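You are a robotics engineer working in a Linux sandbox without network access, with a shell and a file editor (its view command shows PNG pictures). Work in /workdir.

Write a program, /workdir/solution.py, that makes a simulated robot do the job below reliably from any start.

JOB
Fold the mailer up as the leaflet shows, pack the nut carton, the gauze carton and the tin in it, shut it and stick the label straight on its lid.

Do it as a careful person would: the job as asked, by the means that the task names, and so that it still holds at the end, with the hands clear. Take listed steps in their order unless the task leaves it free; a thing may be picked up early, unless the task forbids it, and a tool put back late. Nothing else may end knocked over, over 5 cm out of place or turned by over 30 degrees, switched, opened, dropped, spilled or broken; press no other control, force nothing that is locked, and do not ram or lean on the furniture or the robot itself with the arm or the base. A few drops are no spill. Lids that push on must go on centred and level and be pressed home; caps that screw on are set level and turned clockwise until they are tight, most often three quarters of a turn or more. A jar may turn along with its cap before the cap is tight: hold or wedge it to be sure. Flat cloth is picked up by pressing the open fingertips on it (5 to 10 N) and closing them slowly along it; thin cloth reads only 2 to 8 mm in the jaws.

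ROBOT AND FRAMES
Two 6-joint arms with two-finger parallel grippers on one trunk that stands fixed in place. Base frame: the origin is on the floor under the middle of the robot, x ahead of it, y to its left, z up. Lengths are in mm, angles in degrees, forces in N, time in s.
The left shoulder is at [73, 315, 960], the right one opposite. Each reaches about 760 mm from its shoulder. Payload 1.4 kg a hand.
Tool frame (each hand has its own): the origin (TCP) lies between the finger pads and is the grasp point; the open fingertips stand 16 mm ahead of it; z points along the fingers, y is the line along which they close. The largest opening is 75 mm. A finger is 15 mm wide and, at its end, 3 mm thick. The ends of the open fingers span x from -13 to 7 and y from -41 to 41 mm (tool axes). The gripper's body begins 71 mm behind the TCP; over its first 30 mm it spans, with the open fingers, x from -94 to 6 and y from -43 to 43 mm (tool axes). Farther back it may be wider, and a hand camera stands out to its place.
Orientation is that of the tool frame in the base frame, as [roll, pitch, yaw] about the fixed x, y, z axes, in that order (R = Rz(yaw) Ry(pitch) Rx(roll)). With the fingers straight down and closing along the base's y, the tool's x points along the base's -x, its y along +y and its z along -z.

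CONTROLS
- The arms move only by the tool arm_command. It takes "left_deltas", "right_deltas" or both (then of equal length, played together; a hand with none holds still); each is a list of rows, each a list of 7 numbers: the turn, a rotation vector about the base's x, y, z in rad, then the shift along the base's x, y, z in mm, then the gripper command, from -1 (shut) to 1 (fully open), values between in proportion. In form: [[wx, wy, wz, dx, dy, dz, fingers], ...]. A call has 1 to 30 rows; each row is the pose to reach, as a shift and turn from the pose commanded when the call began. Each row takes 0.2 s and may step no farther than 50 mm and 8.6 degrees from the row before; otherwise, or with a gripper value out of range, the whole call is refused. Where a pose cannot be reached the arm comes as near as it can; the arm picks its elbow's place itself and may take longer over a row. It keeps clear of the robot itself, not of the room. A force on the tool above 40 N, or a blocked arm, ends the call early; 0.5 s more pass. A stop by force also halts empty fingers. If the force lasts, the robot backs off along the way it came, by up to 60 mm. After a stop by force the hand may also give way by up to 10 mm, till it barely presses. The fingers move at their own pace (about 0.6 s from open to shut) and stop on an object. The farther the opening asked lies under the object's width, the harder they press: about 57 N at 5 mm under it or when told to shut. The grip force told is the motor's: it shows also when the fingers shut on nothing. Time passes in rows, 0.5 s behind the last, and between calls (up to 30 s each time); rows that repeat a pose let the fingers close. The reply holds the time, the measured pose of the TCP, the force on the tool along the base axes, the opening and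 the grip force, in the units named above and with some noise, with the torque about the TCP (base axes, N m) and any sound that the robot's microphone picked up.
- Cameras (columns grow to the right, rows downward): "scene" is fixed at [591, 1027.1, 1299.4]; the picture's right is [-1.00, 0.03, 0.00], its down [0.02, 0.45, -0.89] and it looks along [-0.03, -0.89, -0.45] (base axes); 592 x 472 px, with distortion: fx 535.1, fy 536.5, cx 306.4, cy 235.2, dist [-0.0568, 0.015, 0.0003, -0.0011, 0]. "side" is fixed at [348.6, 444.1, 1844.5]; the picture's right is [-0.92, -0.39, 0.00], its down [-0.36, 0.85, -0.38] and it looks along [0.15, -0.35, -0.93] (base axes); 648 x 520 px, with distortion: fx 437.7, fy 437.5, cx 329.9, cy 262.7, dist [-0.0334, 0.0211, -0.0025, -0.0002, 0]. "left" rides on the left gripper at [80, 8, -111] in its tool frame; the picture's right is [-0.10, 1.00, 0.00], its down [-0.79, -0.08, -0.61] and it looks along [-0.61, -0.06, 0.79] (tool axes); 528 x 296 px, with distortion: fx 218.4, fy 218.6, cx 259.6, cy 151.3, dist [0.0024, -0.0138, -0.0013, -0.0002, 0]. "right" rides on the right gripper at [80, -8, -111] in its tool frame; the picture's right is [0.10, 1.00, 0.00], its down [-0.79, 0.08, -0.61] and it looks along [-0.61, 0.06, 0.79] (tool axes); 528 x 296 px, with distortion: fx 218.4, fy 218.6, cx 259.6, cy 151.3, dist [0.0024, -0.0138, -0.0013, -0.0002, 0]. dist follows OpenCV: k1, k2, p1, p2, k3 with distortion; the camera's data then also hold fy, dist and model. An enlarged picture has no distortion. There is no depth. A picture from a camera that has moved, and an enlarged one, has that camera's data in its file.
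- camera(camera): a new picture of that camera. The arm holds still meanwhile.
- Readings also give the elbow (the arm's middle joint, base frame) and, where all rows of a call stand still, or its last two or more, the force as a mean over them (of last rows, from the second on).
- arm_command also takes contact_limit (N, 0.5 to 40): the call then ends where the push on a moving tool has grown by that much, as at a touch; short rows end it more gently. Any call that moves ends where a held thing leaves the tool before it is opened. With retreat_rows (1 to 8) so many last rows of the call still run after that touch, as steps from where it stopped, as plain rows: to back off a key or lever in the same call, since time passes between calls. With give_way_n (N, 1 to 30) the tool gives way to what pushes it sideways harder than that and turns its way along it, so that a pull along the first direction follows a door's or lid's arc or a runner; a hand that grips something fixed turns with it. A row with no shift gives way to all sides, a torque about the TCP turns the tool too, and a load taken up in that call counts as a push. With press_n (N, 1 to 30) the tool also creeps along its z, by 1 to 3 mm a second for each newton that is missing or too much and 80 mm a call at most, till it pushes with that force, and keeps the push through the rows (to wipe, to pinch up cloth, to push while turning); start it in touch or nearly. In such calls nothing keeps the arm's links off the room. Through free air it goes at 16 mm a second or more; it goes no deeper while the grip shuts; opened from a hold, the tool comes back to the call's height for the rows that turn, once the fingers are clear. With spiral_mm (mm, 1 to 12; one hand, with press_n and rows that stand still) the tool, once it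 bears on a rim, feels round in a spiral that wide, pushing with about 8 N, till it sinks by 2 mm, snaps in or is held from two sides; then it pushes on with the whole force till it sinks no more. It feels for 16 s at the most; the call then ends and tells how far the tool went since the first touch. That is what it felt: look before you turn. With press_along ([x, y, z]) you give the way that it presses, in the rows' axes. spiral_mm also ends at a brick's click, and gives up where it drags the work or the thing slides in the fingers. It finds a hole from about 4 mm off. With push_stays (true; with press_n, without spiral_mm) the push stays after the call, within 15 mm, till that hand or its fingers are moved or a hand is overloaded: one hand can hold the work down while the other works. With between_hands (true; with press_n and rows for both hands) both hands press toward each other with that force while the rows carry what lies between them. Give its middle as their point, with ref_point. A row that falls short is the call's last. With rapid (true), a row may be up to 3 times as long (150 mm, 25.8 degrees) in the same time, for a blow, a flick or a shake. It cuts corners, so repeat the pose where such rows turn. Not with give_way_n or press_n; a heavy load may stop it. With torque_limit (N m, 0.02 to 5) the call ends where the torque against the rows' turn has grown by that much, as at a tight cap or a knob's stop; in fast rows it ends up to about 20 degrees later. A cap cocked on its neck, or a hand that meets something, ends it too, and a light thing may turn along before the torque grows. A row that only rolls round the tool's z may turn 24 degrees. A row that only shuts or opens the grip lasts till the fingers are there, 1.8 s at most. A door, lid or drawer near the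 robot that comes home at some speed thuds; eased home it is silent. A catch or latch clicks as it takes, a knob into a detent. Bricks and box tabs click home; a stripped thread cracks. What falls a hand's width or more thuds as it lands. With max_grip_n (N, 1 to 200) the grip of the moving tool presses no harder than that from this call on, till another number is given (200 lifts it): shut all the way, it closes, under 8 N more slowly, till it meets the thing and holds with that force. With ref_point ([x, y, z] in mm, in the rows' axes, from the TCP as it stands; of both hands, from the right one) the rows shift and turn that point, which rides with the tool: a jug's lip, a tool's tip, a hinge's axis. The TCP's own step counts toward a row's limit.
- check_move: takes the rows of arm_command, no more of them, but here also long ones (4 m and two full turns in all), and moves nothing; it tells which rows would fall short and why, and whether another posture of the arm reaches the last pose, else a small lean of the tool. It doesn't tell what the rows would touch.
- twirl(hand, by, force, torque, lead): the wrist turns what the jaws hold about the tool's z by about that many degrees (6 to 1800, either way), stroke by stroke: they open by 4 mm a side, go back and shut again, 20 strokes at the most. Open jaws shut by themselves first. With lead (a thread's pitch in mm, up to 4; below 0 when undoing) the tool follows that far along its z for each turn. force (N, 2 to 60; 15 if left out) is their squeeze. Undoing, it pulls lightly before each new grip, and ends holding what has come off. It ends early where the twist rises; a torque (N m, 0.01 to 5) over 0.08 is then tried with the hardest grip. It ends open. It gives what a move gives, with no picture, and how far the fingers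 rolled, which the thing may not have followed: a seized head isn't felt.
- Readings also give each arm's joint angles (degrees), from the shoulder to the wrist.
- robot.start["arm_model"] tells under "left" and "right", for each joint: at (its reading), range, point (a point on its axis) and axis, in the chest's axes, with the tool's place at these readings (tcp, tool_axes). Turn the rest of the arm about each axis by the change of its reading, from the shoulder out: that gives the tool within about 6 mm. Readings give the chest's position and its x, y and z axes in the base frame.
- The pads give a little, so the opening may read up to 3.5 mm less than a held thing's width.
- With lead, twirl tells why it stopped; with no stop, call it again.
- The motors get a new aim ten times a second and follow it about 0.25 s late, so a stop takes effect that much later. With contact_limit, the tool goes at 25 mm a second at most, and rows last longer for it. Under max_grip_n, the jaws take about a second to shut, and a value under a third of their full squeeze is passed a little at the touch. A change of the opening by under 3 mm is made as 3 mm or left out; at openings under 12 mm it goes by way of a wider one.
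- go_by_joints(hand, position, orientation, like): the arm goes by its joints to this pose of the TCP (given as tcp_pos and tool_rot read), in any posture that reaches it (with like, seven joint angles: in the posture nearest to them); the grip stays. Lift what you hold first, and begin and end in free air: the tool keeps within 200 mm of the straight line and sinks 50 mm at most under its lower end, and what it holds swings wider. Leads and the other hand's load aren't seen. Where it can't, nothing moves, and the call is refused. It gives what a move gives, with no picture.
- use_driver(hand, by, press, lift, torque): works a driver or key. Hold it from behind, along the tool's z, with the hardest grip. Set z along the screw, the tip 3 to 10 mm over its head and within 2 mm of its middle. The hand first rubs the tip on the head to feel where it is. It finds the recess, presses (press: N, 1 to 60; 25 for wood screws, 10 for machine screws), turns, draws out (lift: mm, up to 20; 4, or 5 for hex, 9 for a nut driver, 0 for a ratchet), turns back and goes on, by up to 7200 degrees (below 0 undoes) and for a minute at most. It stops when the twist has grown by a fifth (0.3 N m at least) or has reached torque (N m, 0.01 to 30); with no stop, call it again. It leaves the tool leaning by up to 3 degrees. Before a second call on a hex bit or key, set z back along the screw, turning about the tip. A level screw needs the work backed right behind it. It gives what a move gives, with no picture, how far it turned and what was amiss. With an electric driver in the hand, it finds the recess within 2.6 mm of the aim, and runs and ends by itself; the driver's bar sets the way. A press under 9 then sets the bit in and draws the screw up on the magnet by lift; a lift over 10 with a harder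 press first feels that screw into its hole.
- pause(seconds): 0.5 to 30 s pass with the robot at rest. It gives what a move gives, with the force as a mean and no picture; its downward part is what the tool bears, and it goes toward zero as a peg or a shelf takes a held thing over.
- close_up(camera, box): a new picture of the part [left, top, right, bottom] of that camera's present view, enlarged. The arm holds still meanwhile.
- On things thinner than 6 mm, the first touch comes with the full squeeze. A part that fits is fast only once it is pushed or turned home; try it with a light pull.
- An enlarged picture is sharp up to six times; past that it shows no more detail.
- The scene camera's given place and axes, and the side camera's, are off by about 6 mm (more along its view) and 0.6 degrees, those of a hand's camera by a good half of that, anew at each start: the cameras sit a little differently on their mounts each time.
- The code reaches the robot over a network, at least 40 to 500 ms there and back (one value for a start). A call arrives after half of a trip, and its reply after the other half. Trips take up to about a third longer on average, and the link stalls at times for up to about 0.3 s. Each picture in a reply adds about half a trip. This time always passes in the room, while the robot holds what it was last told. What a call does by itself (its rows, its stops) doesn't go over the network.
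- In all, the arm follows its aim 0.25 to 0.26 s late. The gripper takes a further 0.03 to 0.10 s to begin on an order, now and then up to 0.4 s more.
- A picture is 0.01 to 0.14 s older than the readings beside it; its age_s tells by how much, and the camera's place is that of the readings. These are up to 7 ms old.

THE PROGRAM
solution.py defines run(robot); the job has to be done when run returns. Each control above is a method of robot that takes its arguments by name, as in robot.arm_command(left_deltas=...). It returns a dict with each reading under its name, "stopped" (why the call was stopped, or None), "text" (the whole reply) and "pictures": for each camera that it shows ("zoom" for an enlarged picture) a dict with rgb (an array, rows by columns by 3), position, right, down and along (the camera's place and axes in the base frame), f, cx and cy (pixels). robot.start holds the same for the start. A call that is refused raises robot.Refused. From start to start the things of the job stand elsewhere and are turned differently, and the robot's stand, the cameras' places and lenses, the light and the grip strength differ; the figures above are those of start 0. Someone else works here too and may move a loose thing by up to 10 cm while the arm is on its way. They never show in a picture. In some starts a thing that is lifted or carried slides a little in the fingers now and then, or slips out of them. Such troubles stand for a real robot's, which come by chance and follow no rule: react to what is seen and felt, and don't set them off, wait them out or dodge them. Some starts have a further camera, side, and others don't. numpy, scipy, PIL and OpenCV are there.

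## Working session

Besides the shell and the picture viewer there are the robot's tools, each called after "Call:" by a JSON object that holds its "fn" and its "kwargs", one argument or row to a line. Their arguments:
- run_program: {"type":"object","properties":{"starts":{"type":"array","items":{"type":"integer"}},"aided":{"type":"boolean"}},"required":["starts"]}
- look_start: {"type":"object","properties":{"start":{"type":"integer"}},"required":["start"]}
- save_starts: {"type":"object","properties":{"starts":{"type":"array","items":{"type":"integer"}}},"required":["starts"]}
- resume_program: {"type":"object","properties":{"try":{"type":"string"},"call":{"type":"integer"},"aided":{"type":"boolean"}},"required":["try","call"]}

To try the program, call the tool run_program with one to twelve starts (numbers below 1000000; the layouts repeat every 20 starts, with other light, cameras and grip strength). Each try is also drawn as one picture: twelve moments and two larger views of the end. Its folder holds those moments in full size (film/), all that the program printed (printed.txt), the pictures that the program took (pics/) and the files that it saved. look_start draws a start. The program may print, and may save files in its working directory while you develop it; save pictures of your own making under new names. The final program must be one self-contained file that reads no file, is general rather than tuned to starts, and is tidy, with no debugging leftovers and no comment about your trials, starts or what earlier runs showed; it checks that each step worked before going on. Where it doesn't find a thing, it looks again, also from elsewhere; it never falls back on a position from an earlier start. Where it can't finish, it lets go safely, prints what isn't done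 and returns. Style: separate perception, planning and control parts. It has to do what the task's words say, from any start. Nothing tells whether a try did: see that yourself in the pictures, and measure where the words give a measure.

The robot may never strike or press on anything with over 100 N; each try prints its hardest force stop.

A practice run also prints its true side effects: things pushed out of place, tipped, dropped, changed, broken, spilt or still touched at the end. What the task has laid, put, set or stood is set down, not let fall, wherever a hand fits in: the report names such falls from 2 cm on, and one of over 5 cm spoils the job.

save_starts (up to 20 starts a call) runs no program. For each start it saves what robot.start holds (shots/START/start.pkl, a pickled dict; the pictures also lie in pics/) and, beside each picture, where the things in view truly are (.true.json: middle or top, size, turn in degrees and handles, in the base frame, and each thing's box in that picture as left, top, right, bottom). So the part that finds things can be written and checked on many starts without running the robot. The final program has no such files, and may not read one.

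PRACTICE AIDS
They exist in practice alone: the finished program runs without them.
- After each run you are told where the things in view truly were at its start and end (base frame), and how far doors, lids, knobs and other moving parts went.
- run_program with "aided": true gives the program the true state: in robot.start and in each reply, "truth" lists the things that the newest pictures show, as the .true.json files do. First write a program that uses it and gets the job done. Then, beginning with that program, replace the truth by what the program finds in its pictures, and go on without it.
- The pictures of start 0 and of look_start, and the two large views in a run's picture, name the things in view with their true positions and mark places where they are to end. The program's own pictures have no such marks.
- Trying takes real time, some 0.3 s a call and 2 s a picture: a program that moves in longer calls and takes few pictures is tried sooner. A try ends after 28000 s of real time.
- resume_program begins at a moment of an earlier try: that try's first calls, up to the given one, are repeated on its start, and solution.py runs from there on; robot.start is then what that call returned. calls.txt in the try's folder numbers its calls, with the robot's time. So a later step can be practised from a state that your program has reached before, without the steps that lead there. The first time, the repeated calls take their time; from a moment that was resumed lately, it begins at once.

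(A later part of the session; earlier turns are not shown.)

View /tmp/m.jpg

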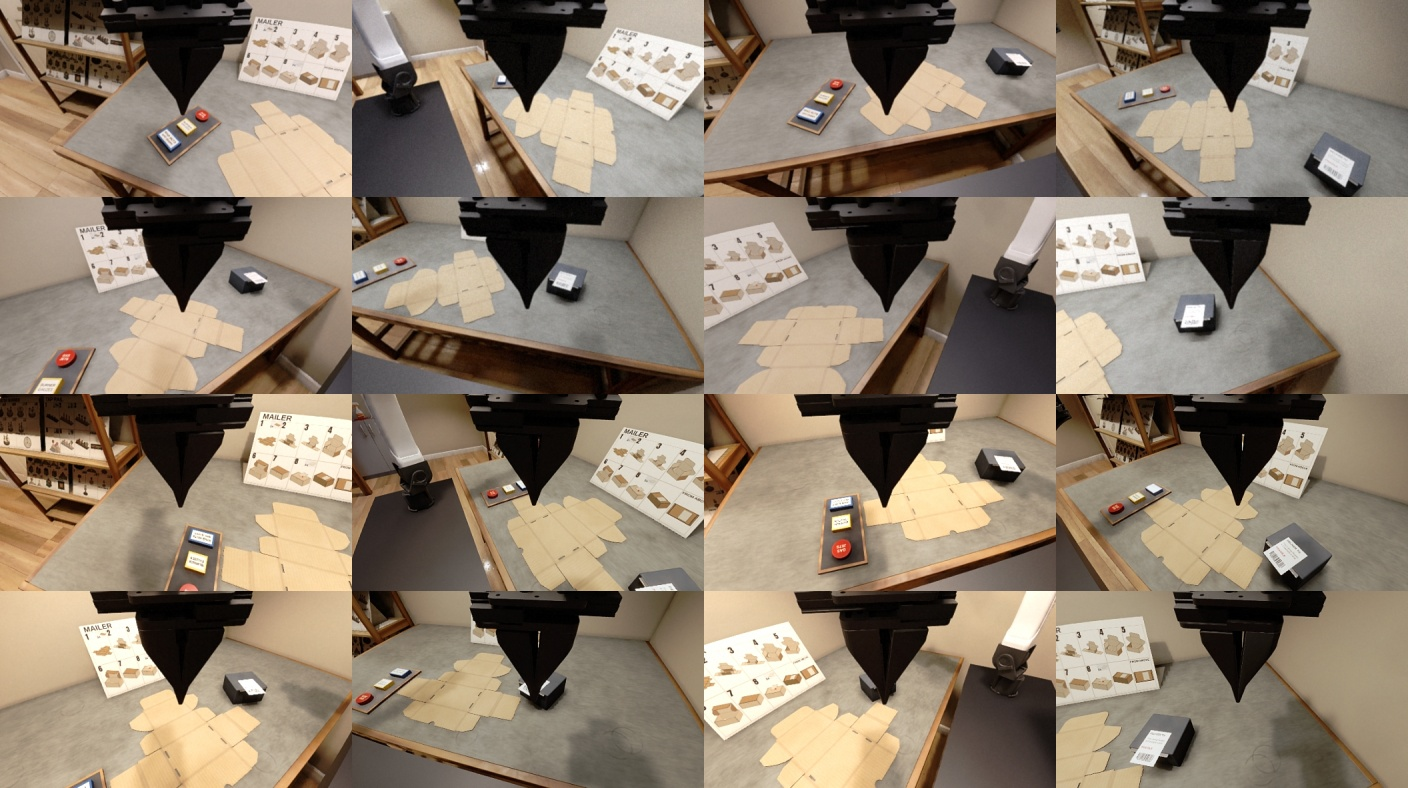

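```bash
cd /workdir && python3 - <<'E'
exec(open('/tmp/sub.py').read())
s=open('src/model.py').read()
a=s.index("        log = np.log(cv2.GaussianBlur(self.rgb");b=s.index("    def project(")
s=s[:a]+'''
    def develop(self, mat, card_tint):
        """Work out the colours relative to the mat's, their slopes, and how much each pixel is tinted like card."""
        self.colour = (cv2.GaussianBlur(self.rgb.astype(np.float32), (0, 0), 0.7) / mat).astype(np.float32)
        red = self.colour[..., 0] + 0.3
        level = cv2.GaussianBlur(cv2.dilate(red, np.ones((9, 9))), (0, 0), 2)
        tint = cv2.GaussianBlur(tint_of(self.colour), (0, 0), 0.7) / np.float32(card_tint)
        self.slope_x, self.slope_y = (np.dstack([cv2.Sobel(red, -1, *d, scale=1 / 8) / level,
                                                 cv2.Sobel(tint, -1, *d, scale=0.3 / 8)]) for d in ((1, 0), (0, 1)))
        self.card = np.clip((tint - 0.4) / 0.3, 0, 1)

'''+s[b:]
s=s.replace('''def sample(image''','''def tint_of(colour):
    return np.log((colour[..., 0] + 0.3) / (colour[..., 2] + 0.3))


def sample(image''')
s=s.replace('''        return ((pixels >= border) & (pixels <= self.size - 1 - border)).all(-1)
''','''        return ((pixels >= border) & (pixels <= self.size - 1 - border)).all(-1)

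    def sees(self, points):
        """The pixels of these points, and whether they are in the picture and not behind the robot."""
        pixels = self.project(points)
        ahead = (points - self.pose[:3, 3]) @ self.pose[:3, 2] > 25
        return pixels, ahead & self.inside(pixels) & (sample(self.mask, pixels) == 0)
''')
open('src/model.py','w').write(s)
sub('world',"        self.at, n = {}, 0\n","        self.at, self.palettes, n = {}, {}, 0\n")
sub('world','''    def _camera_slopes(''','''    def adopt(self, view):
        """Give a view its camera's true pose and colours, as far as they are known."""
        view.pose = self.camera_pose(view)
        view.mask = self.robot_mask(view)
        if view.camera in self.palettes:
            view.develop(*self.palettes[view.camera])
        return view

    def _camera_slopes(''')
sub('world',"            if hand == view.camera:\n","            solids.insert(0, BEAM)\n            if hand == view.camera:\n")
sub('world','''    def observe_fingertips(''','''    def _update(self, H, surprise, noise):
        """Take in a measurement, unless it is too unlikely. Returns whether it was taken."""
        S = H @ self.cov @ H.T + np.eye(len(H)) * noise ** 2
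        if surprise @ np.linalg.solve(S, surprise) > 10 * len(H):
            return False
        gain = self.cov @ H.T @ np.linalg.inv(S)
        self.x, self.cov = self.x + gain @ surprise, self.cov - gain @ S @ gain.T
        return True

    def observe_spots(self, view, spots, pixels, noise):
        """Take in that these spots of the flat blank show at these pixels."""
        view.pose, frames, points = self.camera_pose(view), self.panels(), np.repeat(apply(self.base, spots), 2, 0)
        H, normals = np.zeros((len(points), len(self.x))), np.tile(np.eye(2), (len(spots), 1))
        H[:, :22], by_pose = self._slopes(view, frames, points, normals, np.zeros(len(points), int))
        H[:, self.at[view.camera]] = by_pose @ self._camera_slopes(view)
        self._update(H, (pixels - view.project(points[::2])).ravel(), noise)

    def observe_fingertips(''')
s=open('src/world.py').read()
a=s.index("            S = H @ self.cov @ H.T + np.eye(2) * (view.f[0]");b=s.index("        return found\n")
s=s[:a]+"            found += self._update(H, seen - here, view.f[0] / 800)\n"+s[b:]
s=s.replace("            solids.insert(0, BEAM)\n","")
open('src/world.py','w').write(s)
sub('ctl','''        view = View(picture, camera, self.postures())
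        view.pose = self.world.camera_pose(view)
        return view''','''        return self.world.adopt(View(picture, camera, self.postures()))''')
sub('dev',"    for v in vs: v.pose=w.camera_pose(v);v.mask=w.robot_mask(v)\n","    w.palettes=dict(d.get('pal',{}))\n    for v in vs: w.adopt(v)\n")
sub('dev',"d=dict(tag=tag,","d=dict(tag=tag,pal=s.world.palettes,truth=dict(s.truth),")
sub('geo',"from scipy.optimize import nnls\n","from scipy.ndimage import maximum_filter\nfrom scipy.optimize import least_squares, nnls\n")
open('src/see.py','w').write('''

MAP_CELL = 6.0
TABLE_MAP = np.dstack([*np.mgrid[-90:1050:MAP_CELL, -660:660:MAP_CELL], np.full((190, 220), TABLE)])
WORK_AREA = (np.abs(TABLE_MAP[..., 0] - 530) < 200) & (np.abs(TABLE_MAP[..., 1]) < 450)
BLANK_MAP = np.min(list(OUTLINE_MAPS.values()), 0)


def off_blank(place, points):
    """How far points on the table lie outside the flat blank in this place."""
    flat = apply(inverse(place), points)[..., :2] - MAP_ORIGIN
    within = np.clip(flat, 0, (679, 629))
    return sample(BLANK_MAP, within) + np.linalg.norm(flat - within, axis=-1)


def colours_at(views, cells):
    seen = [(view, *view.sees(TABLE_MAP[cells])) for view in views]
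    return np.vstack([sample(view.rgb, pixels)[shown] for view, pixels, shown in seen]).astype(float)


def find_palette(views, place=None):
    """The mat's colour in one camera's views, and the card's tint beside it; None if they show too little. Without the
    flat blank's place, the mat is taken to be the greyer half of the table."""
    if place is None:
        colours = colours_at(views, WORK_AREA)
        ranked = colours[np.argsort(tint_of(colours / 128))]
        mat, card = (ranked[int(a * len(ranked)):int(b * len(ranked))] for a, b in ((.15, .45), (.8, .95)))
    else:
        off = off_blank(place, TABLE_MAP)
        mat, card = colours_at(views, WORK_AREA & (off > 25) & (off < 150)), colours_at(views, off < -12)
    if min(len(mat), len(card)) < 150:
        return None
    mat = np.median(mat, 0) + 1
    return mat, max(0.1, np.median(tint_of(card / mat)))


def find_blank(views):
    """The flat blank's place, and the places in which the single views show it; None if it is not found."""
    yaws, reach = np.arange(0, 360, 5), int(330 / MAP_CELL)
    patch = np.dstack([*np.mgrid[-reach:reach + 1, -reach:reach + 1] * MAP_CELL, np.zeros((2 * reach + 1,) * 2)])
    offs = [off_blank(flat_frame(0, 0, yaw), patch) for yaw in yaws]
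    stencils = [np.float32((off < 1) - 1.0 * ((off > 1) & (off < 35))) for off in offs]
    matches = []
    for view in views:
        pixels, shown = view.sees(TABLE_MAP)
        evidence = (2 * sample(view.card, pixels) - 1) * (shown & (TABLE_MAP[..., 0] > 230))
        matches.append(np.array([cv2.matchTemplate(evidence, s, cv2.TM_CCORR) / np.abs(s).sum() for s in stencils]))
    window = dict(size=(5, 19, 19), mode=('wrap', 'nearest', 'nearest'))
    total = sum(maximum_filter(match, **window) + 0.2 * match for match in matches)
    near = maximum_filter(total == total.max(), **window)

    def place(scores):
        turn, i, j = np.unravel_index(scores.argmax(), scores.shape)
        return flat_frame(*TABLE_MAP[i + reach, j + reach, :2], wrap(yaws[turn]))
    singles = [(view, place(match * near)) for view, match in zip(views, matches) if match[near].max() > 0.4]
    return (place(total), singles) if len(singles) > 1 else None


def survey_blank(world, views):
    """Find the flat blank in the first views, and with it the cameras' colours and errors. Returns whether it was found."""
    by_camera = {view.camera: [v for v in views if v.camera == view.camera] for view in views}
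    world.palettes = {camera: find_palette(by_camera[camera]) for camera in HANDS}
    found = find_blank([world.adopt(view) for view in views if view.camera in HANDS])
    if found is None:
        return False
    world.may_have_slid(30, 10, found[0])
    spots = vec((-170, -20, CARD), (170, -20, CARD), (0, 220, CARD))
    for view, pixels in [(view, view.project(apply(place, spots))) for view, place in found[1]]:
        world.observe_spots(view, spots, pixels, 4.0)
    world.observe([view for view, _ in found[1]])
    palettes = {camera: find_palette([world.adopt(v) for v in own], world.ground) for camera, own in by_camera.items()}
    world.palettes.update({camera: palette for camera, palette in palettes.items() if palette})
    used = [view for view, _ in found[1]]
    world.observe([world.adopt(view) for view in views if view.camera in world.palettes and view not in used])
    return True
''')
E
echo "" | ./mk.sh; python3 - <<'E'
from lib import *
T=pickle.load(open('truths.pkl','rb'));ims=[]
for s in (20,21,22,23,26,28,31,39):
    w,vs=reload(load(f'runs/075_start{s}/views.pkl')[0]);vs=vs[:10];t=time.time()
    ok=survey_blank(w,vs);m=T[s%20]['mailer'];t=time.time()-t
    pickle.dump((w.x,w.cov,w.palettes),open(f'/tmp/sv{s}.pkl','wb'))
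    fits=[]
    for v in vs:
        x,c=w.x.copy(),w.cov.copy();n=sum(w.observe([v],2).values());w.x,w.cov=x,c;fits.append(f'{n[0]}/{n[1]}')
    print(s,ok,f'{t:.1f}s',w.x[[0,1,5]]-(*m['centre'][:2],m['yaw']),*fits,[round(p[1],2) for p in w.palettes.values()].__repr__().replace('np.float64',''))
    st=[]
    for v in vs[:8]:
        w.adopt(v);p,sh=v.sees(TABLE_MAP);c=sample(v.colour,p);c[~sh]=np.nan;st.append(c)
    import warnings;warnings.simplefilter('ignore')
    ims.append(np.clip(np.nan_to_num(np.nanmedian(st,0))*128,0,255).astype(np.uint8)[::-1,::-1].copy())
sheet(ims,cols=4,size=(330,285))
E
```

```text
20 True 3.5s [-6.5  1.5  0.5] 252/278 415/453 275/304 363/418 372/415 401/479 364/392 176/188 434/479 371/411 [(0.15), (0.16), (0.15), (0.19)]
21 True 3.7s [ 0.6  0.5 -0.2] 164/165 308/321 433/464 356/366 430/443 333/372 381/401 224/228 367/391 362/411 [(0.23), (0.22), (0.21), (0.24)]
22 True 2.1s [-10.2  -5.9  -0.8] 246/263 382/433 293/308 370/411 416/431 343/410 391/404 193/194 446/479 439/479 [(0.25), (0.25), (0.25), (0.26)]
23 True 2.4s [ 0.2 -0.  -0.3] 160/177 309/327 394/461 336/356 339/391 396/421 335/384 178/182 378/479 412/414 [(0.19), (0.19), (0.17), (0.25)]
26 True 1.8s [-10.5   4.1   0.3] 190/193 388/401 381/404 435/451 427/439 313/331 372/398 249/267 451/479 472/479 [(0.16), (0.19), (0.17), (0.22)]
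28 True 1.8s [-5.9 -1.1  0.5] 261/290 377/418 311/390 391/432 363/424 378/433 296/341 179/198 420/479 437/479 [(0.13), (0.14), (0.13), (0.17)]
31 True 1.7s [-18.3  -5.7  -1.4] 105/115 268/282 427/479 350/365 429/468 338/355 402/434 319/320 154/453 288/308 [(0.21), (0.2), (0.19), (0.23)]
39 True 2.2s [-5.1  4.6  0.6] 224/224 394/423 345/366 435/447 353/364 450/479 323/341 162/162 441/464 354/365 [(0.13), (0.15), (0.14), (0.2)]
```

View /tmp/m.jpg

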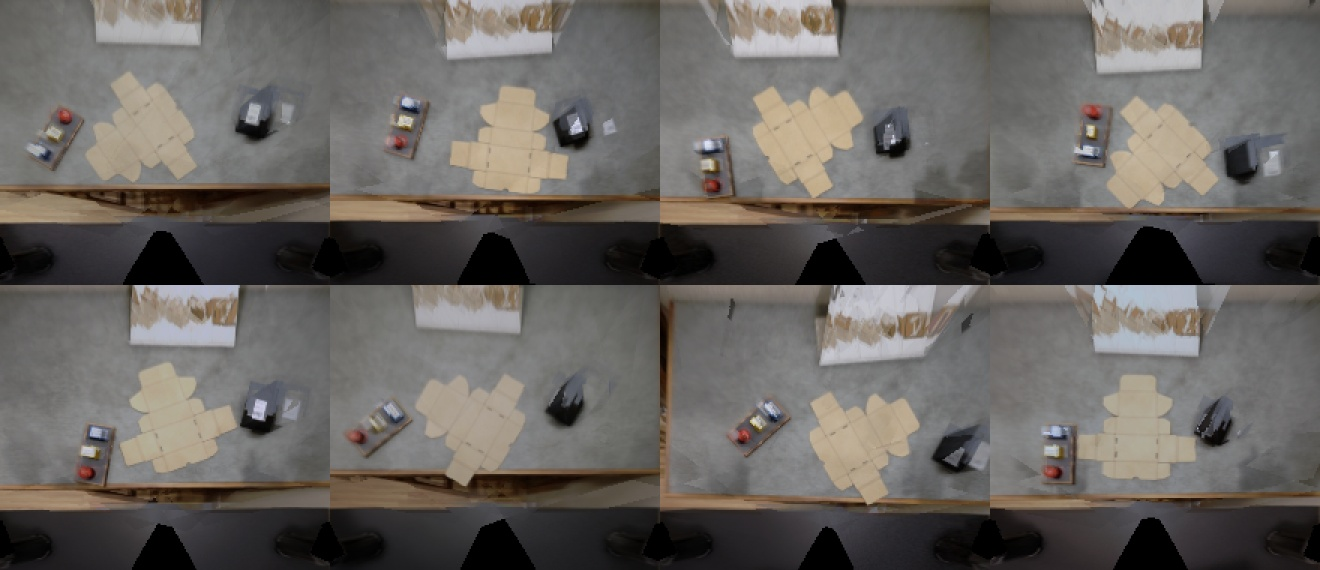

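```bash
cd /workdir
awk '/^def pinch/{p=1} p' runs/073_start1/solution.py | cut -c1-240 | head -24; awk '/^def run/{p=1} p' exp_shut.py | cut -c1-240
```

```text
def pinch(L,psi,phi,flip,y=-31,z=0):
    R=rot((1,0,0),-phi)@rot(UP,psi)@facing((0,1,0),flip*UP)
    return L@placed(R,vec(0,y,z))
@guarded
def run(robot):
    w,r,j=setup(robot);W=r.wait;ck,look=tools(w,r,j);r.wait=W;h,o='right','left';r.shots.clear()
    L=flat_frame(488,-322,-72,815)
    j.planner.things['feeder']=apply(L,filled(block(-60,60,-20,100,-75,0),8))
    f=min((1,-1),key=lambda f:abs(joints_for(h,pinch(L,20,30,f))[5]));print(f,joints_for(h,pinch(L,20,30,f)))
    def S(t):
        c=r.tip(h);v=r.picture('scene',c+block(-50,110,-20,20,-60,50));r.keep(v,tag=t);l=r.truth['label'];print(t,r.opening(h),apply(inverse(r.tool(h)),l['centre']+vec(4,0,0)),l['centre'],l['yaw'],l.get('tilt'),r.force(h))
    j.travel(h,Goal(pinch(L,20,30,f,-70),22));r.settle(h);r.snap(h)
    r.move({h:[pinch(L,20,30,f)]},speed=4);r.settle(h);S('at');r.snap(h)
    r.grip(h,0,40);S('grip')
    for y,z in ((-33,8),(-33,25),(-33,50),(-33,90)):
        r.move({h:[pinch(L,20,30,f,y,z)]},speed=4);S(f'up{z}')
    r.snap(h);ck('label')
    T=w.ground@frame(p=(15,2,72))
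    j.planner.laden.add(h);j.travel(h,Goal(pinch(T,20,32,f,-31,90),0));S('over');r.snap(h)
    for y,z in ((-15,55),(-20,40),(-25,25),(-29,10),(-30,4)):
        r.move({h:[pinch(T,20,32,f,y,z)]},speed=4);S(f'dn{z}')
    ck('laid')
def run(robot):
    w,r,j=setup(robot);W=r.wait;ck,look=tools(w,r,j);r.wait=W;h,o='left','right';T=j.trace;j.trace=lambda *a:0
    def items(): print('   ',[(n[:3],apply(inverse(w.ground),r.truth[n]['centre']+vec(5,0,0)).round().tolist(),round(wrap(r.truth[n]['yaw']-w.x[5],180))) for n in ITEMS if n in r.truth])
    j.shift(h,flat_frame(392,20,-88));j.release(h);look("left")
    for n,p in (('gauze carton',(541,351,74)),('tin',(466,372,0)),('nut carton',(613,330,164))):
        j.pack(h,n,flat_frame(*p,TABLE+BOARD));look('left')
    items();ck('packed')
    j.grasp(h,'front',[dict(front=88)]);j.turn('right','wingR',150);j.release(h);look('left')
    j.grasp('right','front',[dict(front=88)]);j.turn(h,'wingL',150);j.release('right');look('right');ck('wings');j.trace=T
    j.hold(o,j.plan(o,pressing(w,o,-81*SIDE[o],20,74,0,11,35,[dict(lid=a) for a in (0,45,88)]))[:3])
    j.crease_flap(h);look(h)
    j.crease(h,j.plan(h,closing(w,h,(15,216),[w.folds['lid'],28,40,55,70,80,64,50],1.5)),'lid');look(h);ck('broken')
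    j.tuck_in(h);look(o)
    home=j.plan(o,closing(w,o,(0,212),[w.folds['lid'],85,90],6))
    j.travel(o,home[0]);r.move({o:home[1:-2]},speed=4);j.trace('home',o);r.wait(10);r.move({o:home[-2:]},speed=6);w.expect('lid',90);look(o);ck('shut')
    r.shots.clear()
    L=vec(488,-322,815)
    for b,d,D in ((20,70,200),(20,25,200),(-50,25,200)):
        try: g=j.plan(o,viewing(o,L,b,d,D))[0]
        except Failed: continue
        j.travel(o,g);r.snap(o);v=r.picture(o,L+_block(-50,50,-40,40,-15,5));r.keep(v);r.record([v],'label')
    for c in ('scene','side'): v=r.picture(c,L+_block(-70,120,-70,70,-75,5));r.keep(v);r.record([v],'label')
```

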